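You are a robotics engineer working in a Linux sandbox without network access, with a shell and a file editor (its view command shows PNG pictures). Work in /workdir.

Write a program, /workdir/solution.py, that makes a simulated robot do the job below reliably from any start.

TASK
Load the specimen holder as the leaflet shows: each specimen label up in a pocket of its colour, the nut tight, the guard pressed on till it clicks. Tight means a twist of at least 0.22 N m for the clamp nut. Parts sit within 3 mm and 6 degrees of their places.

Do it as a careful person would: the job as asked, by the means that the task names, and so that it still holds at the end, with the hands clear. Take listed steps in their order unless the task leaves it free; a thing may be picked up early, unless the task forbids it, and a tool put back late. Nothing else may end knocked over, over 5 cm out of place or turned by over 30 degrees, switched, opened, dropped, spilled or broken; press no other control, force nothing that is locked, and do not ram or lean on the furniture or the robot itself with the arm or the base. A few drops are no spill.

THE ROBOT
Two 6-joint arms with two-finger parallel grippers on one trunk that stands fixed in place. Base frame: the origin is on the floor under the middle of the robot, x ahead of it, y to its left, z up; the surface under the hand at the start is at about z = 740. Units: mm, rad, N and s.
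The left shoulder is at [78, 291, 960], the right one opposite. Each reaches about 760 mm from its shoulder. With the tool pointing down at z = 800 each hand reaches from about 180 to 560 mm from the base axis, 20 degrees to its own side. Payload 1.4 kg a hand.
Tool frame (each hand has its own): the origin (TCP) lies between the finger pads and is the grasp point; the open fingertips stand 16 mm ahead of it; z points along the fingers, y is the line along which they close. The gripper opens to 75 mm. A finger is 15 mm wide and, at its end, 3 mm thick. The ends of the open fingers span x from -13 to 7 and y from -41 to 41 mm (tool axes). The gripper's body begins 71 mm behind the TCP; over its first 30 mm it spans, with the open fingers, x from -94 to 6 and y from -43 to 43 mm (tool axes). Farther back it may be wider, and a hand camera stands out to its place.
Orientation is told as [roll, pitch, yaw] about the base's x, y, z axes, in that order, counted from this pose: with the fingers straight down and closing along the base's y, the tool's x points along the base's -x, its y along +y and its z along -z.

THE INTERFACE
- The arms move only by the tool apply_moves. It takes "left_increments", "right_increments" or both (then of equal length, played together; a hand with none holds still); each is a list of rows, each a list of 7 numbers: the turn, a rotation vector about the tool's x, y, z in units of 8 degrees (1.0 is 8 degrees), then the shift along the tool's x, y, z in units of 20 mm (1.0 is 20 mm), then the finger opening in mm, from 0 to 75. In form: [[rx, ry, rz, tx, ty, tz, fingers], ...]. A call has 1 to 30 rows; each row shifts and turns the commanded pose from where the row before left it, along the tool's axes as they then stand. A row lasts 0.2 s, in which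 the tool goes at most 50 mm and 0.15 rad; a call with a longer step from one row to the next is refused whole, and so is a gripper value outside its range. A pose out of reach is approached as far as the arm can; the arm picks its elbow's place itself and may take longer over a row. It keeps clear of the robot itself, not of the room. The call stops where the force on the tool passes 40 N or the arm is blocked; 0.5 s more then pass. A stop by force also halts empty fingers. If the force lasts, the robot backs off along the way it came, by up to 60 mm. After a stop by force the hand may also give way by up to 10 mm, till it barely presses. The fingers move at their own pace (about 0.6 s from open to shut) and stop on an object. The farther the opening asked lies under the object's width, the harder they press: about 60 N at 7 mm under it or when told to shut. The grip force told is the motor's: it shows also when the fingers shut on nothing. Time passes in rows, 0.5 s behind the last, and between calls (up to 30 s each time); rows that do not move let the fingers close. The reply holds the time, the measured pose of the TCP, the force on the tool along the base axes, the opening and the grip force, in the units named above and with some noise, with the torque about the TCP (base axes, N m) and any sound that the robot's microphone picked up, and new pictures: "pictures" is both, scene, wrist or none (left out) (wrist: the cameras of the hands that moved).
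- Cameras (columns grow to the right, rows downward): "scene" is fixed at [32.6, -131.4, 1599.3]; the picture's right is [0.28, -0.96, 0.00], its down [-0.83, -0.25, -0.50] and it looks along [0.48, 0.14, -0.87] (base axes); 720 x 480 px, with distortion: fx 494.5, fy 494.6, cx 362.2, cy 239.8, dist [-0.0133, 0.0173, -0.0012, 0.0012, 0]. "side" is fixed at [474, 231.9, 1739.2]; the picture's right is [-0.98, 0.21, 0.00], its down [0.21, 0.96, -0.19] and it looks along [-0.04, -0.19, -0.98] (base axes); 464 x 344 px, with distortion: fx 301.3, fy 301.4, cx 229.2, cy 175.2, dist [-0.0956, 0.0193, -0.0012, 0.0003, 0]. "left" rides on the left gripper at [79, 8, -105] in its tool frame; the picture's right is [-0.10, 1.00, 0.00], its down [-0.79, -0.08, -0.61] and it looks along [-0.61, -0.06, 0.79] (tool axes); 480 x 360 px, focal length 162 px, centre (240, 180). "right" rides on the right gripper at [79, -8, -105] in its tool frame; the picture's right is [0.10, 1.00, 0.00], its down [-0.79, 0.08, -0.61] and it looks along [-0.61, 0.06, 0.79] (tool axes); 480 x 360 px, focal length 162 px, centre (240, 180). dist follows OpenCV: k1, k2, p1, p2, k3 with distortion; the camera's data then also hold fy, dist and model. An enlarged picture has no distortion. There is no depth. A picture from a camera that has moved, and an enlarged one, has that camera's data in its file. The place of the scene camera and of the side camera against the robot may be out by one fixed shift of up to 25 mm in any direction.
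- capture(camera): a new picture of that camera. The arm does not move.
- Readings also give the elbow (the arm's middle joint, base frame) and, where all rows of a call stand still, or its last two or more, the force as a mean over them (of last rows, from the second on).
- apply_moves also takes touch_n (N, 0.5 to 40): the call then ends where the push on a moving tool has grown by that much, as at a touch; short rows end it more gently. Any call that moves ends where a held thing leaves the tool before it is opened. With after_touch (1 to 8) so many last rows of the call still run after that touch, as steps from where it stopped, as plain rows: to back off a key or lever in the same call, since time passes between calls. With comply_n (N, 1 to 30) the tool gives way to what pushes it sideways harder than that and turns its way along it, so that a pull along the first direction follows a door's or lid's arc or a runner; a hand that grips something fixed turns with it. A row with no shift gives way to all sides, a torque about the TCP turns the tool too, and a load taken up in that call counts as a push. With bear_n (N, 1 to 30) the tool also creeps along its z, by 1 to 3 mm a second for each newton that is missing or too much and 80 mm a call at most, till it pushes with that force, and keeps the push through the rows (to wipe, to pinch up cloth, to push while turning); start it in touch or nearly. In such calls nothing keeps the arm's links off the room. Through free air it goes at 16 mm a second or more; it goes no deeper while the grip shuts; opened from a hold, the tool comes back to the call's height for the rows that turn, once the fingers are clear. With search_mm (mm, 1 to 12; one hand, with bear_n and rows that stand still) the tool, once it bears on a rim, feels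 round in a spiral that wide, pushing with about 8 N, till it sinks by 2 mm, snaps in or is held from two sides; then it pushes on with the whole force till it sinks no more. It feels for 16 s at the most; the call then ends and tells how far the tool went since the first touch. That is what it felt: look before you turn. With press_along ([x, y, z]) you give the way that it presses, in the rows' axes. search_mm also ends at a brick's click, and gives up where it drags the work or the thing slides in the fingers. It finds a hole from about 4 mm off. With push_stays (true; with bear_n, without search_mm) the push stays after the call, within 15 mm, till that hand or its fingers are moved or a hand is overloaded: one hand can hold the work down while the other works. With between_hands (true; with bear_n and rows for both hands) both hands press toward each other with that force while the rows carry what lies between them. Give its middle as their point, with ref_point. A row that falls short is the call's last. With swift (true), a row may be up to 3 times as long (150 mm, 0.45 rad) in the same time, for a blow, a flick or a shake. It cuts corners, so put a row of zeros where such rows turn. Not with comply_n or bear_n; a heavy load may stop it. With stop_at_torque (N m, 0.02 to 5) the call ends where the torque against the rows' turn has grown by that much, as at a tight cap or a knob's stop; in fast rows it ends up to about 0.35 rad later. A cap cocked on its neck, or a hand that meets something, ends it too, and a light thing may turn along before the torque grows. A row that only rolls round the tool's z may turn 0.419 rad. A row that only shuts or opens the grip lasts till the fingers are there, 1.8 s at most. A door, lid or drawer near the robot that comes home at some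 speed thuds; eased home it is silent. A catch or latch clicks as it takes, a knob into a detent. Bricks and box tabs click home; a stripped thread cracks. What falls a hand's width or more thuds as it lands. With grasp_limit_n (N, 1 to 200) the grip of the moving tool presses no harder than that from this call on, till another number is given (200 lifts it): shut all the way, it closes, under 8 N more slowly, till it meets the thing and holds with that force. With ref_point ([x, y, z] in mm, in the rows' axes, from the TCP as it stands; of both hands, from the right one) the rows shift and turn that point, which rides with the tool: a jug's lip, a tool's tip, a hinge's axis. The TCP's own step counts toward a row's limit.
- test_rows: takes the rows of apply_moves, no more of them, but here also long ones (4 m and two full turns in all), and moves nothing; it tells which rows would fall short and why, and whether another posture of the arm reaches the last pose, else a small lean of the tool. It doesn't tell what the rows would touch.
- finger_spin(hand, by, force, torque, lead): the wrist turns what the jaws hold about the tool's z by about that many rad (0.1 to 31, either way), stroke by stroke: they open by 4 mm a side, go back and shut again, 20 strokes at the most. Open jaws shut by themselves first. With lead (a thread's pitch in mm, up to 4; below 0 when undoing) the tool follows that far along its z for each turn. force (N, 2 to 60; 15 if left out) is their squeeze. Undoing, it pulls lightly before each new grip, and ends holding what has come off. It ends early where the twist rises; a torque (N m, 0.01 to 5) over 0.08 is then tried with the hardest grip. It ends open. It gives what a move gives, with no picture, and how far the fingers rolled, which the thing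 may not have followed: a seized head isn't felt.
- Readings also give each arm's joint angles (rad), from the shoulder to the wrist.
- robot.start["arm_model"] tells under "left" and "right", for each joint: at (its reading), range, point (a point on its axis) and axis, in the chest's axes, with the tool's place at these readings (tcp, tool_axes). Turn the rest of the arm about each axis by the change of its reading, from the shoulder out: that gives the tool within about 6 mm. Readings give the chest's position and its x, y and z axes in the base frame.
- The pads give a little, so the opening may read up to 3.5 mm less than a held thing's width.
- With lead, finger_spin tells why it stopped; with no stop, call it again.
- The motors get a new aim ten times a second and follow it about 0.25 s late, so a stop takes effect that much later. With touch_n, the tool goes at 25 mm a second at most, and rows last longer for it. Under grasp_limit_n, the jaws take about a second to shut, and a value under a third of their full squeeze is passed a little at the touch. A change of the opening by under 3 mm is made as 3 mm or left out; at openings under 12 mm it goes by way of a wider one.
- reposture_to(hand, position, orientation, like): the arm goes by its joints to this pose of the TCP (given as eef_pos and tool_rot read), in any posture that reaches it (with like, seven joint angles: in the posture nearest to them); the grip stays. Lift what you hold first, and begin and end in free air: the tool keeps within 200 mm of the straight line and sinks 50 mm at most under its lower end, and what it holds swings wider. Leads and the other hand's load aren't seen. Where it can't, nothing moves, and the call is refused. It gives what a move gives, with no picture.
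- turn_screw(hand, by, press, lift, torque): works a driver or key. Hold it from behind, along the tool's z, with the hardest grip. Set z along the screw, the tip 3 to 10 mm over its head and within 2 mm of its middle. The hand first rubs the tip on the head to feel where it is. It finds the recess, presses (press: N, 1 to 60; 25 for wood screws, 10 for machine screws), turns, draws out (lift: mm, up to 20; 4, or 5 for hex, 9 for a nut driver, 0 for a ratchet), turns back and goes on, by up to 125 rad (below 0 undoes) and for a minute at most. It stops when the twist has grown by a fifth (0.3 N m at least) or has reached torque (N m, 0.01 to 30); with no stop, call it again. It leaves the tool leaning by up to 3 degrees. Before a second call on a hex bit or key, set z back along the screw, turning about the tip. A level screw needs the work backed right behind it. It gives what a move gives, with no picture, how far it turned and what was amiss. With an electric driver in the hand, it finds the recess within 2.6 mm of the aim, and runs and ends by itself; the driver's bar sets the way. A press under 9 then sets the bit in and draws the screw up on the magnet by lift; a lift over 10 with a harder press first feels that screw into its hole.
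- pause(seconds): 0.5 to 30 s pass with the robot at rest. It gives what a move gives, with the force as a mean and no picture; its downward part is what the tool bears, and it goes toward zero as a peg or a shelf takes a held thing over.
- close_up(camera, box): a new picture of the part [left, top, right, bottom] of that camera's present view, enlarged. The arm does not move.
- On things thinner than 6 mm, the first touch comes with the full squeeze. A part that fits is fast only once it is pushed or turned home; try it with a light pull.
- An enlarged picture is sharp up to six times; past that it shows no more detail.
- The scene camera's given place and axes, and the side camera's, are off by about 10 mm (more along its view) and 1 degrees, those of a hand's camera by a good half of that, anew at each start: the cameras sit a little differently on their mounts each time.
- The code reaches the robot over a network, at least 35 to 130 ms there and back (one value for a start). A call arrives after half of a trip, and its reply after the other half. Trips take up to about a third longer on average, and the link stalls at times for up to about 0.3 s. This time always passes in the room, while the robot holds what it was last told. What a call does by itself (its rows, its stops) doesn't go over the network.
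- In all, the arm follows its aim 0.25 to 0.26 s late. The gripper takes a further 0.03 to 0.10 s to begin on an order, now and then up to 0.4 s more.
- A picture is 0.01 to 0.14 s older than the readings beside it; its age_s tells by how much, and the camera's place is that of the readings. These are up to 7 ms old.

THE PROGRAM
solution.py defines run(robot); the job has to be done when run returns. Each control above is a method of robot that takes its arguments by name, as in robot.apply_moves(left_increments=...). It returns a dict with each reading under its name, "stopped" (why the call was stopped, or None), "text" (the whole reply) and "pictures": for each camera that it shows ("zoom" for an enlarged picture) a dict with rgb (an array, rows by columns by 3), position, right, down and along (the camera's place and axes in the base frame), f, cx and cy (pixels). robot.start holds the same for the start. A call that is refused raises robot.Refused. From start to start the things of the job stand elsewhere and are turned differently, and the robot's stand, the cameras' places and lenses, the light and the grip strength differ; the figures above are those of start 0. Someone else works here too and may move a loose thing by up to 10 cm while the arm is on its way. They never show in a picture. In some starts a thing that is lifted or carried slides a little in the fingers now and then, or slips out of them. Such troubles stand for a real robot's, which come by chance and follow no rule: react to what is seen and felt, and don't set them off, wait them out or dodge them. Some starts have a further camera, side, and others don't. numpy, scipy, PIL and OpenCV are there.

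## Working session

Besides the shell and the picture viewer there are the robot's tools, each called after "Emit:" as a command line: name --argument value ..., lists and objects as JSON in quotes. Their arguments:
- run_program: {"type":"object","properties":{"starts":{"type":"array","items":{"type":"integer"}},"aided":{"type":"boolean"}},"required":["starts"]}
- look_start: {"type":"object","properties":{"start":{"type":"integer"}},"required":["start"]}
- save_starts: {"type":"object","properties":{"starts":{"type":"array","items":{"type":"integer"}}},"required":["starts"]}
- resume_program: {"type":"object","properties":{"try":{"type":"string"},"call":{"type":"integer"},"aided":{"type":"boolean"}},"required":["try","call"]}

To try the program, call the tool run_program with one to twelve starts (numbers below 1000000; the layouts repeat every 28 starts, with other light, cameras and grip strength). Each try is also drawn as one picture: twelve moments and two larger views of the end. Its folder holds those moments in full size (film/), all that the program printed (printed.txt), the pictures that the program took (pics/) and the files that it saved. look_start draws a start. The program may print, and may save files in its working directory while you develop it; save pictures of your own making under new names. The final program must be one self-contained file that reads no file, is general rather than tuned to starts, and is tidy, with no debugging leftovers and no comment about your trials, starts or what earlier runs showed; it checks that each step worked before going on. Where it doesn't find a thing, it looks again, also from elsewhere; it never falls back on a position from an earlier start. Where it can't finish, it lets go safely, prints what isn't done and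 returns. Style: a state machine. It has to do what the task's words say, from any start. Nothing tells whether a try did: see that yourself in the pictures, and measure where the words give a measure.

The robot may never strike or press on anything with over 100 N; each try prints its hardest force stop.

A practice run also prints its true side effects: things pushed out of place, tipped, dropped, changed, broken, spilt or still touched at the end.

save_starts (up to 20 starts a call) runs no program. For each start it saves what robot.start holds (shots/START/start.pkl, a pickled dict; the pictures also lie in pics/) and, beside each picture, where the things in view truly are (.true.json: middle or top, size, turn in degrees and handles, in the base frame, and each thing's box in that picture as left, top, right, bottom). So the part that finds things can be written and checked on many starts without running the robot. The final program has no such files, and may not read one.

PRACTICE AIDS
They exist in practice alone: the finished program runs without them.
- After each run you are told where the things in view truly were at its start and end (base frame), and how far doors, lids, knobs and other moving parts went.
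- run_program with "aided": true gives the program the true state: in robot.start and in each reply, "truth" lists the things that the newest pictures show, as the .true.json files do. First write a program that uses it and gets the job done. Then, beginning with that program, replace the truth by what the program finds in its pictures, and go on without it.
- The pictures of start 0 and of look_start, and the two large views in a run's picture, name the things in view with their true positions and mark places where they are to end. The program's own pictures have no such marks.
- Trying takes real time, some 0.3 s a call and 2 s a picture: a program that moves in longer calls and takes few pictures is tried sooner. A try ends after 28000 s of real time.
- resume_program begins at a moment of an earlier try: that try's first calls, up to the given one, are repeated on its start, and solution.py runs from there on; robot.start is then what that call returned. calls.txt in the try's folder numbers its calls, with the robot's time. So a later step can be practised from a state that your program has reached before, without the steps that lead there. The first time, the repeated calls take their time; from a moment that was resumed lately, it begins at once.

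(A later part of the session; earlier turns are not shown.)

```bash
cd /workdir && cat src/i_hands.py src/j_job.py
```

```text
# ----------------------------------------------------------------------------
# What the hands do
# ----------------------------------------------------------------------------

class Hands:
    def __init__(self, world):
        self.world = world

    def held_by(self, arm):
        return next((part for part in self.world.parts if part.parent is arm), None)

    def travel(self, arm, goal):
        arm.follow(Room(self.world).way(arm, within_reach(arm, goal), self.held_by(arm)))

    def step(self, arm, goal, pace=10.0):
        arm.follow(line(arm, arm.tool(), within_reach(arm, goal, 0.02), pace))

    def lift(self, arm, height):
        self.step(arm, shifted(arm.tool(), height * UP))

    def park(self, arm):
        home = tool_pose(arm.chain.points[0] * [1, 1, 0] + [190, 0, 1000], 0.0, 0.0)
        if norm(arm.tool()[:3, 3] - home[:3, 3]) > 40:
            self.travel(arm, home)

    def make_way_for(self, arm):
        for other in self.world.arms.values():
            if other is not arm:
                self.park(other)

    def middle(self):
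        places = [part.pose()[:3, 3] for part in self.world.known()]
        return np.mean(places, 0) if places else np.array([450.0, 0.0, TABLE])

    def scan_from_above(self, enlarged=False):
        """Searches the pictures of the fixed cameras, with both arms out of the way."""
        self.make_way_for(None)
        for camera in self.world.cameras.values():
            if camera.arm is None:
                self.world.search(self.world.look(camera))
                for offset in ([-60, -170, 0], [60, 170, 0]) if enlarged else ():
                    self.world.search(self.world.look(camera, self.middle() + offset + circle(260, 0)))

    def scan_with(self, arm, reach=300.0, pan=0.0, tilt=0.0):
        """Searches the table with a hand's camera, held high."""
        self.make_way_for(arm)
        foot, camera = arm.chain.points[0] * [1, 1, 0], self.world.cameras[arm.hand]
        bearing = heading(self.middle() - foot)
        self.travel(arm, tool_pose(foot + [reach * np.cos(bearing), reach * np.sin(bearing), 940], bearing + pan, tilt))
        view = self.world.look(camera)
        if not camera.calibrated and not self.held_by(arm):
            camera.calibrated = self.world.calibrate(arm)
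        self.world.search(self.world.masked(view))

    def scan_near(self, arm):
        """Searches round about where the hand is."""
        self.travel(arm, pose(arm.tool()[:3, :3], [*arm.tool()[:2, 3], TABLE + 130]))
        self.world.search(self.world.look(self.world.cameras[arm.hand]))

    def observe(self, arm, parts, margin=12.0, others=()):
        """Takes a picture, enlarged on these parts, and returns which of them and of the others it shows."""
        if arm.stretched():
            arm.read(self.world.robot.pause(seconds=1.0))
        view = self.world.look(self.world.cameras[arm.hand], np.vstack([part.hull(margin) for part in parts]))
        return [part for part in (*others, *parts) if self.world.measure(view, part)]

    def check_grip(self, arm, width):
        if not width - 5 < arm.opening < width + 3:
            raise Trouble(f"the {arm.hand} fingers stand at {arm.opening:.0f} mm, not at {width:.0f}")

    def approach(self, arm, part, place, over):
        """Brings the tool down to a pose by a part, given as a function; it aims from so many mm over that pose."""
        def goal(lift):
            return shifted(place(), lift * UP)

        self.make_way_for(arm)
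        for go, lift, margin in ((self.travel, over + 40, 35.0), (self.step, over, 12.0)):
            go(arm, goal(lift))
            if not self.observe(arm, [part], margin):
                self.world.lose(part)
                raise Trouble(f"the {part.name} is not where it was")
        arm.settle(within_reach(arm, goal(over), 0.02), GRASP_POINT, across=3.0, upward=6.0, turn=0.05)
        self.step(arm, goal(0), 6.0)
        if arm.settle(within_reach(arm, goal(0), 0.02), GRASP_POINT, across=1.5, upward=2.0, turn=0.035)[2] < -6:
            raise Trouble(f"the hand cannot get down to the {part.name}")

    def reach_for(self, part, move):
        """Brings the open fingers round a part."""
        width, tips = move.grip
        move.arm.jaws = width + SPARE_OPENING
        self.approach(move.arm, part, lambda: hold_pose(part.pose()[:3, 3], move.grip, move.tilt, move.azimuth),
                      min(high for _, _, high in part.kind.solids if high > tips) - tips + 8)

    def drag(self, arm, part, poses):
        """Sets the nearly closed fingers into a pocket and draws the disc through these poses."""
        arm.jaws = 1.0
        self.approach(arm, part, lambda: part.pose() @ poses[0], 14.0)
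        poses = [arm.tool()] + [within_reach(arm, part.pose() @ T, 0.0) for T in poses[1:]]
        arm.push_along([q for A, B in zip(poses, poses[1:]) for q in line(arm, A, B, 5.0)], 3.0)
        self.world.lose(part, (arm.tool() - poses[0])[:3, 3])
        arm.press(0)
        self.lift(arm, 30.0)

    def grasp(self, arm, part, grip):
        def squeezed(T):
            middle = carry(T, [0, 0, grip[1] + 8])
            return shifted(turned(T, swing(T[:3, 2], unit(T[:3, 2] * [1, 0, 1])), middle), [0, -middle[1], 0])

        arm.grip(0)
        self.check_grip(arm, grip[0])
        if part.parent is None:
            self.world.cleared.append(part.hull()[:, :2])
        self.world.attach(part, arm, [0.012, 0.012, 0.03, 0.6, 0.6, 0.6], squeezed)
        part.grip, arm.load = grip, part.kind.weight

    def best_turn(self, part, target):
        """The turn about its own axis with which the held part is best put at the target."""
        room, hand = Room(self.world), hand_points(part.grip[0] + 10)
        turns = [standing(0, 0, 0, yaw) for yaw in ([0.0, np.pi] if part.kind.period else AZIMUTHS)]
        for slack in (0.0, 4.0):
            strains = [room.strain(part.parent, target @ turn @ inv(part.place.value), hand, slack) for turn in turns]
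            if np.isfinite(strains).any():
                return turns[np.argmin(strains)]
        raise Trouble(f"the {part.name} cannot be put there as it is held")

    def bring(self, part, target, heights, marks):
        """Brings the held part over a target, which is given as a function, and aims it by the marks that lie there."""
        arm, seen = part.parent, []

        def goal(lift):
            return shifted(target(), lift * UP) @ inv(part.place.value)

        for go, lift in zip((self.travel, self.step), heights):
            go(arm, goal(lift))
            self.check_grip(arm, part.grip[0])
            seen += self.observe(arm, [*marks[:1], part], others=marks[:0:-1])
            if marks and not set(marks) & set(seen):
                self.world.lose(marks[-1])
                raise Trouble(f"the {marks[0].name} is not where it was")
        if part not in seen:
            raise Trouble(f"the {part.name} is not held as it should be")
        arm.settle(within_reach(arm, goal(heights[-1]), 0.02), part.place.value[:3, 3], upward=2.5)

    def bear_down(self, part, target, force=0.0, via=()):
        """Leads the held part to the target and adds a push. Returns where the part stays, from the target."""
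        arm, path = part.parent, []
        poses = [arm.tool()] + [within_reach(arm, T @ inv(part.place.value), 0.0) for T in (*via, target)]
        for A, B in zip(poses, poses[1:]):
            path += line(arm, A, B, 3.0)
        aims, _ = arm.aims_for(path)
        push = arm.give(path[-1], -force * UP)
        arm.send(aims + [aims[-1] + share * push for share in ((0.35, 0.7, 1, 1, 1) if force else (1, 1))])
        self.check_grip(arm, part.grip[0])
        return (part.pose() - target)[:3, 3]

    def feel_in(self, part, mouth, play):
        """Taps the held part down, each time at the likeliest place left, until it sinks below the mouth."""
        places = box(*[np.arange(-5, 5.1, 0.5)] * 2, [0.0])
        catches = np.exp(-(norm(places[:, None] - places, axis=2) / play) ** 2 / 2)
        chance, via = (1 + (norm(places, axis=1) / 2.5) ** 2) ** -3, []
        for _ in range(14):
            above = shifted(mouth, places[np.argmax(catches @ chance)] + 4 * UP)
            stays = self.bear_down(part, shifted(above, -12 * UP), via=via + [above])
            if stays[2] < 4.5:
                return
            tried = (part.pose() - mouth)[:3, 3] * [1, 1, 0]
            chance *= 1 - 0.9 * np.exp(-(norm(places - tried, axis=1) / (1.2 * play)) ** 4)
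            via = [shifted(mouth, tried + 4 * UP)]
        raise Trouble(f"the {part.name} does not go in")

    def open_fingers(self, arm, width):
        arm.load = 0.0
        arm.press(0)
        arm.grip(width + 14)
        arm.resync()

    def let_go(self, part, base, place=None):
        """Opens the fingers. The part is taken to come to rest on the base at that place, or right below where it is."""
        arm = part.parent
        sigmas = [0.012, 0.012, 0.02, 1.0, 1.0, 1.0] if base else [0.002, 0.002, 0.02, 1.2, 1.2, 0.4]
        self.world.attach(part, base, sigmas, lambda T: standing(*(place or (T[0, 3], T[1, 3], TABLE)), yaw_of(T)))
        self.open_fingers(arm, part.grip[0])

    def withdraw(self, arm, part):
        self.lift(arm, part.kind.height - part.grip[1] + 20)


# ----------------------------------------------------------------------------
# The job, as a state machine: each state is a method that returns the next one
# ----------------------------------------------------------------------------

SCREWING_GRIP, PITCH, NUT_SEAT = (41, 4.0), 1.25, 46.0
TWIST = 0.4     # N m over what the wrist reads while the nut runs free; 0.22 is asked


class Seat:
    """Where a part belongs on its base. It comes in from hover mm above that place and begins to mate
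    entry mm above it, if it is no more than play mm aside."""

    def __init__(self, name, base, place, hover, entry, play):
        self.name, self.base, self.place, self.hover, self.entry, self.play = name, base, place, hover, entry, play
        self.part = None


def leaflet():
    return [Seat("disc", "plate", (0, 0, 16.5), 35, 9.5, 1.2),
            *[Seat(colour, "disc", (*centre, 3), 40, 9, 1.6) for colour, centre in POCKETS],
            Seat("pressure plate", "disc", (0, 0, 27), 55, 15, 0.8),
            Seat("nut", "disc", (0, 0, 53), 35, 15, 0.8),
            Seat("guard", "disc", (0, 0, 60), 28, 8, 0.8)]


class Job:
    def __init__(self, robot):
        self.world = World(robot)
        self.hands, self.seats = Hands(self.world), leaflet()
        self.seat, self.part, self.move, self.arm = None, None, None, None
        self.troubles, self.searches, self.detours, self.tidied = 0, 0, 0, False
        self.stroke, self.turns, self.twists, self.tight = None, 0.0, [0.15], False
        self.state = self.survey

    def run(self):
        for _ in range(1500):
            try:
                self.state = self.state()
            except (Trouble, self.world.robot.Refused) as trouble:
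                print("Trouble:", trouble)
                self.troubles += 1
                self.state = self.recover if self.troubles < 12 else self.abandon if self.troubles < 14 else None
            if self.state is None:
                break
        left = [seat.name for seat in self.seats if seat.part is None] + ([] if self.tight else ["tightening the nut"])
        print("Not done: " + ", ".join(left) if left else "The holder is loaded.")

    def target(self, seat):
        base = self.world.one(seat.base)
        return base.pose() @ standing(*seat.place, base.pin_yaw)

    def marks(self):
        """The parts by which to aim: the topmost wide ones of the holder, down to the plate."""
        return [seat.part for seat in self.seats[::-1] if seat.part and seat.name not in TINT] + [self.world.one("plate")]

    def survey(self):
        for arm in self.world.arms.values():
            arm.resync()
        self.hands.scan_from_above()
        for arm in self.world.arms.values():
            self.hands.scan_with(arm)
        return self.search

    def search(self):
        """Looks from one place after another, for as long as a part is missing."""
        hands, arms = self.hands, list(self.world.arms.values())
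        looks = [lambda: self.arm and hands.scan_near(self.arm), hands.scan_from_above]
        for how in ((380, 0.0, 0.3), (300, 0.5, 0.0), (300, -0.5, 0.0), (500, 0.0, 0.6), (200, 0.0, -0.2)):
            looks += [lambda arm=arm, how=how: hands.scan_with(arm, *how) for arm in arms]
        looks.insert(4, lambda: hands.scan_from_above(enlarged=True))
        if self.searches == len(looks) or not self.world.missing():
            self.searches = 0
            return self.choose
        self.searches += 1
        looks[self.searches - 1]()
        return self.search

    def open_seats(self):
        """The empty seats of the leaflet's next step."""
        seats = [seat for seat in self.seats if seat.part is None]
        return [seat for seat in seats if seat.name == seats[0].name]

    def choose(self):
        """Picks the leaflet's next step, and the part for it."""
        seats = self.open_seats()
        if not seats:
            return self.finish
        if self.part and self.part.held:
            return self.place if self.troubles % 3 and self.world.one("plate") else self.put_back
        if seats[0].name == "guard" and not self.tight:
            return self.reach_nut
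        parts = [part for part in self.world.all(seats[0].name) if part not in [seat.part for seat in self.seats]]
        if not parts or not self.world.one("plate"):
            print("Cannot find:", ", ".join(self.world.missing()))
            return self.finish
        self.part = parts[0]
        return self.plan if self.tidied else self.tidy

    def tidy(self):
        """Fetches a part from behind the plate, if the holder would later bar the way to it."""
        for part in self.world.known() if self.detours + self.troubles < 4 else ():
            planner = Planner(self.world, part, loaded=True)
            if part.name not in ("plate", "disc") and planner.hemmed_in():
                self.part, self.move = part, planner.relay(planner.picking, Move(np.inf))
                if self.move.arm:
                    return self.pick
        self.tidied, self.detours, self.troubles = True, 0, 0
        return self.choose

    def plan(self):
        seats, planner = self.open_seats(), Planner(self.world, self.part)
        if self.part.name == "disc" and planner.picking(planner.source) > 14 and self.detours < 3:
            arm, poses = planner.drag()
            if arm:
                self.arm, self.move = arm, poses
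                return self.drag
        self.move = planner.plan([self.target(seat) for seat in seats], 6 + 4 * self.detours)
        if self.move.arm is None:
            print(f"The {self.part.name} is out of reach.")
            return self.finish
        self.seat = min(seats, key=lambda seat: norm((self.target(seat) - self.move.target)[:3, 3]))
        return self.pick

    def drag(self):
        self.hands.drag(self.arm, self.part, self.move)
        self.detours += 1
        return self.search

    def pick(self):
        self.arm = self.move.arm
        self.part.failed_moves.append(self.move)
        self.hands.reach_for(self.part, self.move)
        self.hands.grasp(self.arm, self.part, self.move.grip)
        self.part.failed_moves.pop()
        return self.place

    def place(self):
        if not self.move.final:
            return self.set_down
        return self.insert

    def set_down(self):
        """Puts the part on a free place, from where it can be taken in a better way."""
        target = self.move.target @ self.hands.best_turn(self.part, self.move.target)
        self.hands.bring(self.part, lambda: target, (35, 8), [])
        self.hands.bear_down(self.part, target, 2.0)
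        self.hands.let_go(self.part, None)
        self.hands.withdraw(self.arm, self.part)
        self.detours += 1
        return self.choose if self.troubles < 8 and self.detours < 7 else self.finish

    def put_back(self):
        """Chooses a free place for the held part."""
        room, part = Room(self.world), self.part
        places = room.free_places(part.kind.radius, part.pose()[:3, 3], 8) + [self.move.source[:3, 3]]
        hand, turns = hand_points(part.grip[0] + 10), [standing(0, 0, 0, yaw) for yaw in AZIMUTHS]
        self.move.target = min((pose(position=place) @ turn for place in places for turn in turns),
                               key=lambda T: room.strain(self.arm, T @ inv(part.place.value), hand, 2.0))
        self.move.final = False
        return self.set_down

    def insert(self):
        hands, part, seat = self.hands, self.part, self.seat
        turn = hands.best_turn(part, self.target(seat))
        hands.bring(part, lambda: self.target(seat) @ turn, (seat.hover, seat.entry + 4), self.marks())
        hands.feel_in(part, shifted(self.target(seat), seat.entry * UP) @ turn, seat.play)
        return self.press_guard if part.name == "guard" else self.push_home

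    def push_home(self):
        part, target = self.part, self.target(self.seat)
        if self.hands.bear_down(part, shifted(part.pose(), (target - part.pose())[2, 3] * UP), 4.0)[2] > 3.0:
            raise Trouble(f"the {part.name} does not go home")
        return self.release

    def press_guard(self):
        """Presses harder and harder, until the guard clicks."""
        self.arm.sounds.clear()
        for force in (10, 16, 21, 26, 31):
            self.arm.press(force)
            if self.arm.sounds:
                return self.release
            self.hands.check_grip(self.arm, self.part.grip[0])
        raise Trouble("the guard does not click")

    def release(self):
        self.hands.let_go(self.part, self.world.one(self.seat.base), self.seat.place)
        self.hands.withdraw(self.arm, self.part)
        return self.check

    def check(self):
        part, seat = self.part, self.seat
        if part not in self.hands.observe(self.arm, [self.marks()[0], part]):
            self.world.lose(part)
            raise Trouble(f"the {part.name} is not in its place")
        if norm(part.place.value[:3, 3] - seat.place) > 3.0 or lean_of(part.place.value) > rad(5):
            raise Trouble(f"the {part.name} does not sit right")
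        seat.part, self.detours, self.troubles = part, 0, 0
        return self.choose

    def reach_nut(self):
        """Chooses the arm and the stroke with which to screw the nut down, and takes the open fingers there."""
        self.part = nut = self.world.one("nut")
        room, place = Room(self.world), nut.pose()[:3, 3]
        self.stroke = max((room.stroke(arm, place, SCREWING_GRIP) for arm in self.world.arms.values()), key=lambda s: s.worth)
        if not len(self.stroke.azimuths):
            raise Trouble("the nut cannot be turned where it is")
        self.arm = self.stroke.arm
        self.hands.reach_for(nut, Move(0.0, self.arm, SCREWING_GRIP, self.stroke.tilt, self.stroke.azimuths[0]))
        return self.turn_nut

    def turn_nut(self):
        """Turns the nut through one stroke. Near its seat it goes a little at a time and reads the twist."""
        nut, arm, azimuths = self.part, self.arm, self.stroke.azimuths
        arm.grip(0)
        self.hands.check_grip(arm, SCREWING_GRIP[0])
        start, centre = arm.tool(), nut.pose()[:3, 3]
        path = [arm.solve(within_reach(arm, turned(start, (x - azimuths[0]) * UP, centre), 0.0), -1.0) for x in azimuths]
        near = nut.place.value[2, 3] - PITCH * np.ptp(azimuths) / (2 * np.pi) < NUT_SEAT + 1.0
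        for piece in np.array_split(path, len(path) // 2 if near else 1):
            stopped = arm.push_along(piece, 2.0, stop_at_torque=2 * TWIST)
            if stopped and "torque" not in stopped:
                raise Trouble(f"the {arm.hand} arm was stopped: {stopped}")
            twist = arm.reply[arm.hand + "_wrist_torque"][2]
            self.hands.check_grip(arm, SCREWING_GRIP[0])
            resists = bool(stopped) or twist > np.median(self.twists) + TWIST
            if resists:
                break
            self.twists.append(twist)
        turns = (heading(start[:3, 1]) - heading(arm.tool()[:3, 1]) + 0.5) % (2 * np.pi) / (2 * np.pi) - 0.5 / (2 * np.pi)
        self.turns += max(turns, 0.05)
        height = max(nut.place.value[2, 3] - PITCH * turns, NUT_SEAT)
        self.world.attach(nut, nut.parent, [0.005, 0.005, 0.02, 0.2, 0.2, 0.8], lambda T: standing(*T[:2, 3], height, yaw_of(T)))
        self.hands.open_fingers(arm, SCREWING_GRIP[0])
        return self.check_nut if resists else self.swing_back

    def swing_back(self):
        nut, arm, stroke = self.part, self.arm, self.stroke
        if self.turns > 14:
            print("The nut does not get tight.")
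            return self.finish
        poses = [hold_pose(nut.pose()[:3, 3], SCREWING_GRIP, stroke.tilt, x) for x in stroke.azimuths[::-1]]
        arm.follow([arm.solve(within_reach(arm, T, 0.0), -1.0) for T in poses])
        if nut not in self.hands.observe(arm, [self.marks()[1], nut], 5.0):
            raise Trouble("the nut is not where it was")
        goal = hold_pose(nut.pose()[:3, 3], SCREWING_GRIP, stroke.tilt, stroke.azimuths[0])
        if norm(arm.settle(within_reach(arm, goal, 0.0), GRASP_POINT, across=1.5, upward=2.0, turn=0.035)) > 4.5:
            raise Trouble("the fingers do not come round the nut")
        return self.turn_nut

    def check_nut(self):
        nut = self.part
        self.hands.withdraw(self.arm, nut)
        if nut not in self.hands.observe(self.arm, [self.marks()[1], nut]) or nut.place.value[2, 3] > NUT_SEAT + 1.2:
            raise Trouble("the nut resists, but it is not down on the pressure plate")
        self.tight, self.troubles = True, 0
        return self.choose

    def recover(self):
        """Takes the push off the hand, finds out whether it still holds its part, and lifts it clear."""
        arm = self.arm
        if arm:
            part = self.hands.held_by(arm)
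            if part and arm.opening < part.grip[0] - 5:
                self.world.lose(part)
                part, arm.load = None, 0.0
            arm.resync()
            if not part and arm.jaws == 0:
                arm.grip(self.part.kind.grips[0][0] + SPARE_OPENING)
            self.hands.lift(arm, float(np.clip(TABLE + 130 - arm.tool()[2, 3], 5, 30)))
        return self.search if self.troubles < 8 else self.finish

    def finish(self):
        if self.part and self.part.held:
            return self.put_back
        self.hands.make_way_for(None)
        return None

    def abandon(self):
        """The last resort: lowers what the hand holds until it rests on something, and lets go."""
        arm = self.arm
        if arm and self.hands.held_by(arm):
            arm.resync()
            down = within_reach(arm, shifted(arm.tool(), (TABLE - self.part.pose()[2, 3]) * UP), 0.0)
            arm.push_along(line(arm, arm.tool(), down, 4.0), 0.0, touch_n=8.0)
            self.hands.let_go(self.part, None)
            self.hands.withdraw(arm, self.part)
        return None


def run(robot):
    Job(robot).run()
```

```bash
cd /workdir && cat src/e_arm.py src/h_plan.py
```

```text
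# ----------------------------------------------------------------------------
# The arms
# ----------------------------------------------------------------------------

JOINTS = [0, 1, 3, 4, 5, 6]
STIFFNESS = np.array([80.0, 80.0, 80.0, 10.0, 10.0, 10.0]) * 1000      # N mm / rad
FRICTION_LAG = np.array([4.5, 10.0, 17.0, 20.5, 15.0, 13.0]) / 1000    # rad that a joint trails its aim
RIPPLE = np.array([3.0, 4.5, 5.0, 3.0, 2.0, 2.3]) / 1000               # how that varies from place to place
STICK_SLIP = np.array([1.5, 2.8, 5.0, 4.0, 2.0, 2.2]) / 1000
BACKLASH = rad([0.17, 0.07, 0.01, 0.03, 0.14, 0.07])
JOINT_PLAY = rad([0.1, 0.15, 0.15, 0.25, 0.2, 0.2])


class Trouble(Exception):
    """A step did not work out."""


class Chain:
    """Kinematics of one arm: a vertical axis, three parallel ones, and a wrist of two."""

    def __init__(self, start, hand):
        model = start["arm_model"][hand]
        chest = from_axes(start["chest axes"], start["chest position"])
        self.q0, self.limits = np.array(model["at"])[JOINTS], np.array(model["range"])[JOINTS]
        self.points = carry(chest, np.array(model["point"])[JOINTS])
        self.axes = np.array([unit(chest[:3, :3] @ a) for a in np.array(model["axis"])[JOINTS]])
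        self.T0 = chest @ from_axes(model["tool_axes"], model["tcp"])
        along = np.linalg.lstsq(self.axes[4:].T, self.points[5] - self.points[4], rcond=None)[0]
        wrist = self.points[4] + along[0] * self.axes[4]
        self.wrist = carry(inv(self.T0), wrist)
        outward = np.cross(self.axes[1], UP)
        self.heading = heading(outward)
        flat = [complex((p - self.points[0]) @ outward, p[2]) for p in (*self.points[1:4], wrist)]
        self.links = np.diff([0] + flat)
        way = np.sign(np.cross(self.T0[:3, 2], self.axes[1]) @ self.axes[4])
        self.wrist_axis = way * complex(self.axes[4] @ outward, self.axes[4][2])

    def frames(self, q):
        """The tool's pose, and each joint's axis and a point on it."""
        R, p, axes, points = np.eye(3), np.zeros(3), [], []
        for axis, point, angle in zip(self.axes, self.points, q - self.q0):
            axes.append(R @ axis)
            points.append(R @ point + p)
            R = R @ rotm(axis * angle)
            p = points[-1] - R @ point
        return pose(R, p) @ self.T0, np.array(axes), np.array(points)

    def tool(self, q):
        return self.frames(q)[0]

    def jacobian(self, q, point):
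        """How a point of the tool turns (rows 0 to 2) and shifts (3 to 5) with the joints."""
        T, axes, points = self.frames(q)
        return np.vstack([axes.T, np.cross(axes, carry(T, point) - points).T])

    def solve(self, T):
        """Joint angles for a tool pose, elbow up; None if it is too far."""
        wrist = carry(T, self.wrist)
        bearing = heading(wrist - self.points[0])
        outward = np.array([np.cos(bearing), np.sin(bearing), 0.0])
        axis = np.cross(T[:3, 2], [-outward[1], outward[0], 0.0])
        pitch = np.angle(complex(axis @ outward, axis[2]) / self.wrist_axis)
        shoulder, upper, fore, last = self.links
        span = complex((wrist - self.points[0]) @ outward, wrist[2]) - last * np.exp(1j * pitch) - shoulder
        cosine = (abs(span) ** 2 + abs(upper) ** 2 - abs(fore) ** 2) / (2 * abs(span) * abs(upper))
        if abs(cosine) >= 1:
            return None
        elbow = abs(upper) * np.exp(1j * (np.angle(span) + np.arccos(cosine)))
        raised, bent = np.angle(elbow / upper), np.angle((span - elbow) / fore)
        dq = np.array([wrap(bearing - self.heading) * self.axes[0][2], -raised, raised - bent, bent - pitch, 0, 0])
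        rest = (rotm(self.axes[0] * dq[0]) @ rotm(self.axes[1] * -pitch)).T @ T[:3, :3] @ self.T0[:3, :3].T
        dq[4] = angle_about(self.axes[4], self.axes[5], rest @ self.axes[5])
        dq[5] = angle_about(self.axes[5], self.axes[4], rotm(self.axes[4] * dq[4]).T @ rest @ self.axes[4])
        q = self.q0 + dq
        q[5] = wrap(q[5])
        return q

    def margin(self, q):
        """How far the joints are from their limits and the elbow from being stretched."""
        return min((q - self.limits[:, 0]).min(), (self.limits[:, 1] - q).min(), 0.5 * (q[2] - 0.46))


class Arm:
    """One arm. Poses are true ones, as far as the filter knows them; q is what the motors read."""

    def __init__(self, robot, hand, belief):
        self.robot, self.hand, self.belief = robot, hand, belief
        self.chain = Chain(robot.start, hand)
        self.base = belief.add(pose(position=self.chain.points[0]), [0.004, 0.015, 0.004, 12, 5, 3])
        self.offsets = belief.add(np.zeros(6), rad([0.6, 0.8, 0.8, 3.0, 2.5, 1.5]))
        self.play = belief.add(np.zeros(6), JOINT_PLAY)
        self.unknowns = [self.base, self.offsets, self.play]
        self.q, self.slack = self.chain.q0.copy(), np.zeros(6)
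        self.lag = np.zeros((6, 3))
        self.lag_doubt = np.array([np.diag([0.003, 0.001 + 0.12 * lag, ripple]) ** 2 for lag, ripple in zip(FRICTION_LAG, RIPPLE)])
        self.load, self.sounds = 0.0, []
        self.read(robot.start)
        self.aim, self.side, self.jaws = self.q.copy(), np.zeros(6), 75.0

    def read(self, reply):
        self.reply, self.opening = reply, reply[self.hand + "_opening"]
        self.sounds += [reply["heard"]] if reply.get("heard") else []
        self.told = pose(Rotation.from_euler("xyz", reply[self.hand + "_tool_rot"]).as_matrix() @ POINTING_DOWN,
                         reply[self.hand + "_eef_pos"])
        q = np.array(reply[self.hand + "_joint angles"], float)[JOINTS]
        T = self.chain.tool(q)
        miss = np.append(rotv(self.told[:3, :3] @ T[:3, :3].T), self.told[:3, 3] - T[:3, 3])
        weights = np.repeat([2000.0, 10.0], 3)
        J = self.chain.jacobian(q, np.zeros(3)) * weights[:, None]
        q = q + np.linalg.solve(J.T @ J + 2e6 * np.eye(6), J.T @ (weights * miss))
        keep = np.exp(-np.abs(q - self.q) / 0.15)
        self.play.value = self.play.value * keep
        self.belief.loosen(self.play, JOINT_PLAY * np.sqrt(1 - keep ** 2), keep)
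        self.slack = np.clip(self.slack + self.q - q, -BACKLASH, BACKLASH)
        self.q = q

    def error(self):
        return self.offsets.value + self.play.value + self.slack

    def footing(self):
        return self.base.value @ pose(position=-self.chain.points[0])

    def tool(self, q=None):
        return self.footing() @ self.chain.tool((self.q if q is None else q) + self.error())

    def pose(self):
        return self.tool()

    def solve(self, T, margin=0.0):
        """The readings at which the tool is truly at T; None if that is out of reach."""
        q = self.chain.solve(inv(self.footing()) @ T)
        if q is not None and self.chain.margin(q - self.error()) >= margin:
            return q - self.error()
        return None

    def force(self):
        return np.array(self.reply.get(self.hand + "_mean force", self.reply[self.hand + "_ft_force"]), float)

    def resync(self):
        """Gives the robot a known commanded pose, one that just holds the arm where it is."""
        self.side = np.zeros(6)
        self.aim = self.q + self.lead(self.q)
        T = self.chain.tool(self.aim)
        turn = Rotation.from_matrix(T[:3, :3] @ POINTING_DOWN).as_euler("xyz")
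        try:
            self.read(self.robot.reposture_to(hand=self.hand, position=T[:3, 3].tolist(), orientation=turn.tolist(),
                                              like=list(self.reply[self.hand + "_joint angles"])))
        except self.robot.Refused:
            self.aim = self.q.copy()

    def send(self, aims, **options):
        """Commands the joints through aims, a row each; returns why the robot ended the move early, or None."""
        rows, last = [], self.chain.tool(self.aim)
        for aim in aims:
            D = inv(last) @ self.chain.tool(aim)
            parts = 1 + int(max(norm(D[:3, 3]) / 42, norm(rotv(D[:3, :3])) / 0.13, np.abs(aim - self.aim).max() / 0.25))
            for k in range(1, parts + 1):
                T = self.chain.tool(self.aim + (aim - self.aim) * k / parts)
                D, last = inv(last) @ T, T
                rows.append([*(rotv(D[:3, :3]) / rad(8)).tolist(), *(D[:3, 3] / 20).tolist(), float(self.jaws)])
            self.aim = aim
        for first in range(0, len(rows), 30):
            self.read(self.robot.apply_moves(**{self.hand + "_increments": rows[first:first + 30]}, **options))
            reason = self.reply["stopped"] or ("a row fell short" if "out of reach" in self.reply["text"] else None)
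            if reason:
                self.resync()
                return reason
        return None

    def give(self, q, force):
        """The extra aim that makes the tool exert a force."""
        return self.chain.jacobian(q, np.zeros(3))[3:].T @ force / STIFFNESS

    def lead(self, q):
        """How far the aims must be ahead of the joints, for the friction and the load. The shoulder's friction grows with the reach."""
        lever = self.give(q, UP)
        lead = self.load * lever + self.lag[:, 0] + self.side * (FRICTION_LAG + self.lag[:, 1]) + self.lag[:, 2]
        lead[1] += (1.3 - 3.9 * self.side[1]) * lever[1] - 0.0035
        return lead

    def aims_for(self, path):
        """Aims with which the joints follow the path, and which of them it moves."""
        aims, last, asked = [], self.q, np.zeros(6, bool)
        keep = np.exp(-norm(path[-1] - self.q) / 0.5)
        self.lag[:, 2] *= keep
        self.lag_doubt *= np.outer([1, 1, keep], [1, 1, keep])
        self.lag_doubt[:, 2, 2] += (1 - keep ** 2) * RIPPLE ** 2
        for q in path:
            moving = np.abs(q - last) > 0.0008
            self.side, last, asked = np.where(moving, np.sign(q - last), self.side), np.where(moving, q, last), asked | moving
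            aims.append(np.clip(np.where(asked, q + self.lead(q), self.aim), *(self.chain.limits + [0.01, -0.01]).T))
        return aims, asked

    def follow(self, path):
        """Moves through free air along a path of joint angles. A loaded arm that trails far may be told blocked at its goal."""
        aims, asked = self.aims_for(path)
        easing = [self.aim + share * (aims[0] - self.aim) for share in (0.55, 0.75, 0.9)] if len(path) < 3 else []
        stopped = self.send(easing + aims + aims[-1:] * 3)
        if stopped and not (self.load and "blocked" in stopped and norm((self.tool() - self.tool(path[-1]))[:3, 3]) < 25):
            raise Trouble(f"the {self.hand} arm was stopped: {stopped}")
        if not stopped and not self.stretched():
            self.learn_friction(asked)

    def push_along(self, path, force, **options):
        """Follows a path while pressing down; returns why the robot stopped, or None."""
        aims = [aim + self.give(q, -force * UP) for aim, q in zip(self.aims_for(path)[0], path)]
        return self.send(aims + aims[-1:] * 2, **options)

    def stretched(self):
        """Whether the elbow is so nearly straight that the arm follows badly and is slow to come to rest."""
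        return min(self.q[2], self.aim[2]) < 0.64

    def learn_friction(self, asked):
        surprise = self.aim - self.q - self.lead(self.q)
        for j in np.flatnonzero(asked):
            h, P = np.array([1.0, self.side[j], 1.0]), self.lag_doubt[j]
            gain = P @ h / max(h @ P @ h + STICK_SLIP[j] ** 2, surprise[j] ** 2 / 4)
            self.lag[j] += gain * surprise[j]
            P -= np.outer(gain, h @ P)

    def joint_path(self, q, start=None, pace=30.0):
        start = self.q if start is None else start
        places = [self.chain.tool(start + (q - start) * s)[:3, 3] for s in np.linspace(0, 1, 5)]
        count = 1 + int(max(norm(np.diff(places, axis=0), axis=1).sum(), 300 * np.abs(q - start).max()) / pace)
        return [start + (q - start) * (k + 1) / count for k in range(count)]

    def miss(self, goal, point):
        T = self.tool()
        return np.append(rotv(goal[:3, :3] @ T[:3, :3].T), carry(goal, point) - carry(T, point))

    def correction(self, goal, point, weights):
        """The step of the fewest joints that brings a tool point to its goal, given that each joint moves in jerks."""
        miss = weights * self.miss(goal, point)
        J = weights[:, None] * self.chain.jacobian(self.q + self.error(), point)
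        best, cost = np.zeros(6), miss @ miss
        for choice in range(1, 64):
            use = (choice >> np.arange(6)) & 1 > 0
            step = np.zeros(6)
            step[use] = np.linalg.solve(J[:, use].T @ J[:, use] + 400 * np.eye(use.sum()), J[:, use].T @ miss)
            jerks = STICK_SLIP * use * np.where(step * self.side < 0, [1, 1, 2.2, 1.6, 1, 1], 1)
            left = np.sum((miss - J @ step) ** 2) + np.sum((J * jerks) ** 2)
            if left < cost and self.chain.margin(self.q + step) > 0:
                best, cost = step, left
        return best

    def settle(self, goal, point, across=0.8, upward=2.0, turn=0.025, rounds=4):
        """Corrects the pose until a tool point is within the given distances of its goal; returns what is left."""
        weights = 1 / np.array([turn, turn, turn, across, across, upward])
        for _ in range(rounds):
            step = self.correction(goal, point, weights)
            miss = weights * self.miss(goal, point)
            if max(norm(miss[:3]), norm(miss[3:5]), abs(miss[5])) < 1 or not step.any():
                break
            self.follow(self.joint_path(self.q + step, pace=15.0))
        return self.miss(goal, point)[3:]

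    def press(self, force):
        """Makes the tool press down with this force, or with none, from where it stands."""
        self.side = np.zeros(6)
        aim = self.q + self.lead(self.q) + self.give(self.q, -force * UP)
        self.send([self.aim + share * (aim - self.aim) for share in ((0.35, 0.7, 1, 1, 1) if force else (1, 1))])

    def grip(self, opening, **options):
        self.jaws = float(np.clip(opening, 0, 75))
        self.send([self.aim], **options)


def tool_pose(position, bearing, tilt, roll=0.0):
    """The tool pointing down, then tilted toward the bearing and rolled about its own axis."""
    return pose(rotm([0, 0, bearing]) @ rotm([0, -tilt, 0]) @ POINTING_DOWN @ rotm([0, 0, roll]), position)


# ----------------------------------------------------------------------------
# Planning: how to hold a part, and how to get there
# ----------------------------------------------------------------------------

TILTS, AZIMUTHS = rad(np.r_[-35:45:5, 45:71:2.5]), rad(np.arange(0, 360, 10))
PLATFORM_FRONT, PLATFORM_BOTTOM, PLATFORM_TOP = 135.0, 850.0, 905.0
PLATFORM_GAP = 41.0     # the robot lets the gripper come no nearer to its platform
LOADED_HOLDER = [(DISC_RADIUS, 0, 50), (21, 50, 76), (12, 76, 97)]
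SPARE_OPENING = 18.0
Stroke = namedtuple("Stroke", "worth arm tilt azimuths")


def hand_points(opening):
    """Points all over the hand, in the tool's frame, and the room that each needs."""
    share = np.linspace(0, 1, 5)
    blend = np.stack([1 - share, share], 1)
    skin = np.abs(box(*[share - 0.5] * 3)).max(1) > 0.49
    points = np.vstack([np.einsum("ia,jb,kc,abcx->ijkx", blend, blend, blend, piece.reshape(2, 2, 2, 3)).reshape(-1, 3)[skin]
                        for piece in hand_pieces(opening)])
    return points, 1.0 + 0.06 * (16 - points[:, 2])


def hold_pose(position, grip, tilt, azimuth):
    """The tool's pose for holding an upright part whose underside is at this position."""
    T = tool_pose(position, azimuth, tilt)
    return shifted(T, (grip[1] + 5 * np.cos(tilt) + max(7 * np.sin(tilt), -4 * np.sin(tilt))) * UP - T[:3, :3] @ GRASP_POINT)


def within_reach(arm, T, margin=0.06):
    """The pose, drawn back toward the arm's foot as far as it takes."""
    inward = unit((arm.chain.points[0] - T[:3, 3]) * [1, 1, 0])
    for distance in np.arange(0, 200, 4.0):
        if arm.solve(shifted(T, distance * inward), margin) is not None:
            return shifted(T, distance * inward)
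    raise Trouble(f"the {arm.hand} arm cannot get near that place")


class Room:
    """The obstacles as they are known now. Beyond the area that the parts take up there may be unknown ones."""

    def __init__(self, world, without=None, loaded=False):
        parts = [part for part in world.known() if not part.held]
        self.things = [(inv(part.pose()), part.name == "plate", part.kind.solids) for part in parts if part is not without]
        self.things += [(inv(world.one("plate").pose()), False, LOADED_HOLDER)] if loaded else []
        corners = np.vstack([part.hull()[:, :2] for part in parts if part.sure] + world.cleared)
        self.corners = cv2.convexHull(corners.astype(np.float32))[:, 0].astype(float)
        sides = np.roll(self.corners, -1, 0) - self.corners
        self.normals = sides[:, ::-1] * [1, -1] / norm(sides, axis=1)[:, None]

    def outside(self, points):
        return (points[:, :2] @ self.normals.T - (self.corners * self.normals).sum(1)).max(1)

    def gaps(self, points):
        """How far each point is from the table, the robot's platform and the parts."""
        gaps = np.minimum(points[:, 2] - TABLE, np.maximum(points[:, 0] - PLATFORM_FRONT, points[:, 2] - PLATFORM_TOP))
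        low, high = points.min(0) - 150, points.max(0) + 150
        for back, square, solids in self.things:
            centre = -back[:3, 3] @ back[:3, :3]
            if (centre > low).all() and (centre < high).all():
                x, y, z = carry(back, points).T
                across = np.maximum(np.abs(x), np.abs(y)) if square else np.hypot(x, y)
                for radius, _, top in solids + ([(PIN_OFFSET + 4, 0, PIN_TOP)] if square else []):
                    gaps = np.minimum(gaps, np.maximum(across - radius, z - top))
        return gaps

    def strain(self, arm, T, hand, slack=0.0):
        """How awkward a pose of the tool is; infinite if it is out of reach or blocked."""
        q = arm.solve(T, 0.03 - 0.005 * slack)
        if q is None:
            return np.inf
        points, needed = carry(T, hand[0]), hand[1]
        x, _, z = points[hand[0][:, 0] < 20].T
        gaps = self.gaps(points) + slack
        spare = gaps - needed
        if (gaps < 0.2 * needed).any() or np.hypot(x - PLATFORM_FRONT, z - z.clip(PLATFORM_BOTTOM, PLATFORM_TOP)).min() < PLATFORM_GAP:
            return np.inf
        stray = self.outside(points[::3]) - 18 - 92 * np.clip((points[::3, 2] - TABLE - 95) / 30, 0, 1)
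        tilt = np.arccos(np.clip(-T[2, 2], -1, 1))
        return (((tilt - rad(10)) / rad(22)) ** 2 + (q[5] / rad(70)) ** 2 + 5 * np.exp(-arm.chain.margin(q) / 0.12)
                + 4 * np.exp(-(spare + 2 * np.maximum(4 - needed, 0) * 2).min() / 5) + (max(stray.max(), 0) / 10) ** 2)

    def strains(self, arm, position, grip):
        """The strain of holding a part there, for each tilt and azimuth."""
        hand, bearing = hand_points(grip[0] + SPARE_OPENING), heading(position - arm.chain.points[0])
        table = np.full((len(TILTS), len(AZIMUTHS)), np.inf)
        if norm((position - arm.chain.points[0])[:2]) < 790:
            for k in np.flatnonzero(np.abs(wrap(AZIMUTHS - bearing)) < rad(95)):
                table[:, k] = [self.strain(arm, hold_pose(position, grip, tilt, AZIMUTHS[k]), hand) for tilt in TILTS]
        return table

    def stroke(self, arm, position, grip):
        """The best way for this arm's hand to go round a part, clockwise."""
        hand, bearing = hand_points(grip[0] + 14), heading(position - arm.chain.points[0])
        azimuths, best = bearing + rad(np.arange(98, -99, -7)), Stroke(-np.inf, arm, 0.0, [])
        for tilt in rad(np.arange(0, 51, 5)):
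            strains = np.array([self.strain(arm, hold_pose(position, grip, tilt, azimuth), hand) for azimuth in azimuths])
            awkward = strains > min(strains.min(), 20) + 5
            usable = (np.cumsum(awkward) == np.cumsum(awkward)[strains.argmin()]) & ~awkward
            if usable.sum() > 2 and usable.sum() - strains[usable].mean() > best.worth:
                best = Stroke(usable.sum() - strains[usable].mean(), arm, tilt, azimuths[usable])
        return best

    def free_places(self, radius, near, count):
        """Places on the table, among the parts, with room for a part of this radius; those by the given point first."""
        places = np.append(GROUND[::6, ::6].reshape(-1, 2), np.full((GROUND[::6, ::6].size // 2, 1), TABLE), 1)
        spare = -self.outside(places) + 10
        for back, square, solids in self.things:
            x, y, _ = np.abs(carry(back, places)).T
            gap = np.hypot(np.maximum(x - PLATE_HALF, 0), np.maximum(y - PLATE_HALF, 0)) if square else np.hypot(x, y) - solids[0][0]
            spare = np.minimum(spare, gap - 12)
        spare = np.minimum(spare, places[:, 0] - 230 + radius) - radius
        chosen = []
        for i in np.argsort(norm(places[:, :2] - near[:2], axis=1) - 2 * np.minimum(spare, 20)):
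            if spare[i] > 0 and len(chosen) < count and all(norm(places[i] - other) > 55 for other in chosen):
                chosen.append(places[i])
        return chosen

    def way(self, arm, goal, held=None):
        """Joint angles that lead up, across and down to the goal, as low as is safe."""
        points = hand_points(max(arm.opening, arm.jaws))[0][::2]
        if held:
            points = np.vstack([points, carry(inv(arm.tool()), held.hull())])
        start = arm.tool()
        for level in np.arange(min(start[2, 3], goal[2, 3]), 1100, 15.0):
            ends = [within_reach(arm, shifted(T, (level - T[2, 3]) * UP)) if level > T[2, 3] else T for T in (start, goal)]
            across = line(arm, *ends, 30.0)
            swept = np.vstack([carry(arm.tool(q), points) for q in across])
            if self.gaps(swept).min() > 16 and (swept[self.outside(swept) > 50, 2] > TABLE + 115).all():
                up, down = line(arm, start, ends[0], 20.0), line(arm, ends[1], goal, 20.0)
                return up + up[-1:] + across[1:] + down[:1] * (len(down) > 1) + down
        raise Trouble(f"there is no free way for the {arm.hand} arm")


def line(arm, A, B, pace):
    """Joint angles that take the tool from one pose to another along a straight line."""
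    first, last = arm.solve(A, -1.0), arm.solve(B)
    if first is None or last is None:
        raise Trouble(f"that place is out of the {arm.hand} arm's reach")
    count = int(np.ceil(max(norm(B[:3, 3] - A[:3, 3]), 260 * np.abs(last - first).max()) / pace))
    path = [first]
    for s in (np.arange(count) + 1) / max(count, 1):
        eased = first + s * (last - first)
        q = arm.solve(pose(arm.tool(eased)[:3, :3], (1 - s) * A[:3, 3] + s * B[:3, 3]))
        path.append(eased if q is None else q)
    return path


class Move:
    """One way to carry a part: with which arm, grip and tilt, from which azimuth, and from which pose to which."""

    def __init__(self, cost, arm=None, grip=None, tilt=0.0, azimuth=0.0, source=None, target=None, final=True):
        self.cost, self.arm, self.grip, self.tilt, self.azimuth = cost, arm, grip, tilt, azimuth
        self.source, self.target, self.final = source, target, final


class Planner:
    """Plans the moves of one part; with loaded, it counts the finished holder among the obstacles to come."""

    def __init__(self, world, part, loaded=False):
        self.part, self.source, self.arms, self.tables = part, part.pose(), list(world.arms.values()), {}
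        self.before, self.after = Room(world), Room(world, without=part, loaded=loaded)
        self.ways = [(arm, grip) for arm in self.arms for grip in part.kind.grips]

    def table(self, arm, grip, T):
        key = arm.hand, grip, tuple(T[:3, 3])
        if key not in self.tables:
            table = (self.before if T is self.source else self.after).strains(arm, T[:3, 3], grip)
            for move in self.part.failed_moves:
                if move.arm is arm and norm((move.source - T)[:3, 3]) < 12:
                    table += 6 * np.exp(-((TILTS[:, None] - move.tilt) / 0.25) ** 2 - (wrap(AZIMUTHS - move.azimuth) / 0.6) ** 2)
            self.tables[key] = table + 2.0 * self.part.kind.grips.index(grip)
        return self.tables[key]

    def picking(self, T):
        return min(self.table(arm, grip, T).min() for arm, grip in self.ways)

    def hemmed_in(self):
        """Whether the part will be much harder to take than it is now."""
        return min(self.after.strains(arm, self.source[:3, 3], grip).min() for arm, grip in self.ways) > self.picking(self.source) + 6

    def direct(self, source, target, final=True):
        """The best single move. A round part may be turned at will, the disc only by half turns."""
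        best, turn = Move(np.inf), int(round((yaw_of(target) - yaw_of(source)) / AZIMUTHS[1]))
        poor_view = (np.maximum(TILTS[:, None] - rad(35), 0) / rad(5)) ** 2
        for arm, grip in self.ways:
            picking = self.table(arm, grip, source)
            if np.isfinite(picking).any():
                placing = self.table(arm, grip, target)
                if self.part.kind.period:
                    placing = np.minimum(np.roll(placing, -turn, 1), np.roll(placing, len(AZIMUTHS) // 2 - turn, 1))
                else:
                    placing = placing.min(1, keepdims=True)
                total = picking + (1.5 * placing + poor_view if final else 0.6 * placing)
                i, k = np.unravel_index(total.argmin(), total.shape)
                if total[i, k] < best.cost:
                    best = Move(total[i, k], arm, grip, TILTS[i], AZIMUTHS[k], source, target, final)
        return best

    def relay(self, onward, best):
        """The best move to a free place, counting the cost of going on from there, if it beats the given one."""
        middle = np.array([400.0, 0.0, 0.0])
        radius, yaws = self.part.kind.radius, AZIMUTHS[:18] if self.part.kind.period else [0.0]
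        for near, count in ((middle, 4), (self.source[:3, 3] * 0.7 + middle * 0.3, 3)):
            for stop in [standing(*place, yaw_of(self.source) + yaw) for place in self.after.free_places(radius, near, count) for yaw in yaws]:
                first = self.direct(self.source, stop, final=False)
                if first.cost < best.cost:
                    first.cost += onward(stop)
                    best = min(best, first, key=lambda move: move.cost)
        return best

    def plan(self, seats, detour):
        """The best move to one of the seats or, if that saves more than the cost of a detour, to a free place."""
        best = min((self.direct(self.source, seat) for seat in seats), key=lambda move: move.cost)
        if best.cost < self.picking(self.source) + detour + 1:
            return best
        return self.relay(lambda stop: detour + min(self.direct(stop, seat).cost for seat in seats), best)

    def drag(self):
        """The arm, and its poses in the disc's frame, with which closed fingers best draw the disc nearer by a pocket."""
        centre, hand, best = self.source[:3, 3], hand_points(0.0), (0.0, None, [])
        arm = min(self.arms, key=lambda arm: norm((arm.chain.points[0] - centre)[:2]))
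        inward, rim = unit((arm.chain.points[0] - centre) * [1, 1, 0]), centre + circle(DISC_RADIUS, 5.5)
        pocket = max((carry(self.source, [*place, 0]) for _, place in POCKETS), key=lambda place: place @ inward)
        for angle, roll in product(rad([0, -20, 20, -40, 40]), rad([0, -25, 25, -50, 50])):
            way, poses, worst = rotm(angle * UP) @ inward, [], 0.0
            for length in np.arange(0, 101, 10.0):
                tip = pocket + 8 * inward + length * way
                choices = [hold_pose(tip, (0, 8), tilt, heading(tip - arm.chain.points[0])) @ standing(0, 0, 0, roll) for tilt in TILTS[-16:]]
                strains = [self.after.strain(arm, T, hand) for T in choices]
                if not np.isfinite(strains).any() or length and self.after.gaps(rim + length * way).min() < 5:
                    break
                poses.append(inv(self.source) @ choices[np.argmin(strains)])
                worst = max(worst, min(strains))
                best = max(best, (length * np.cos(angle) / (5 + worst), arm, list(poses)), key=lambda drag: drag[0])
        return best[1:]
```

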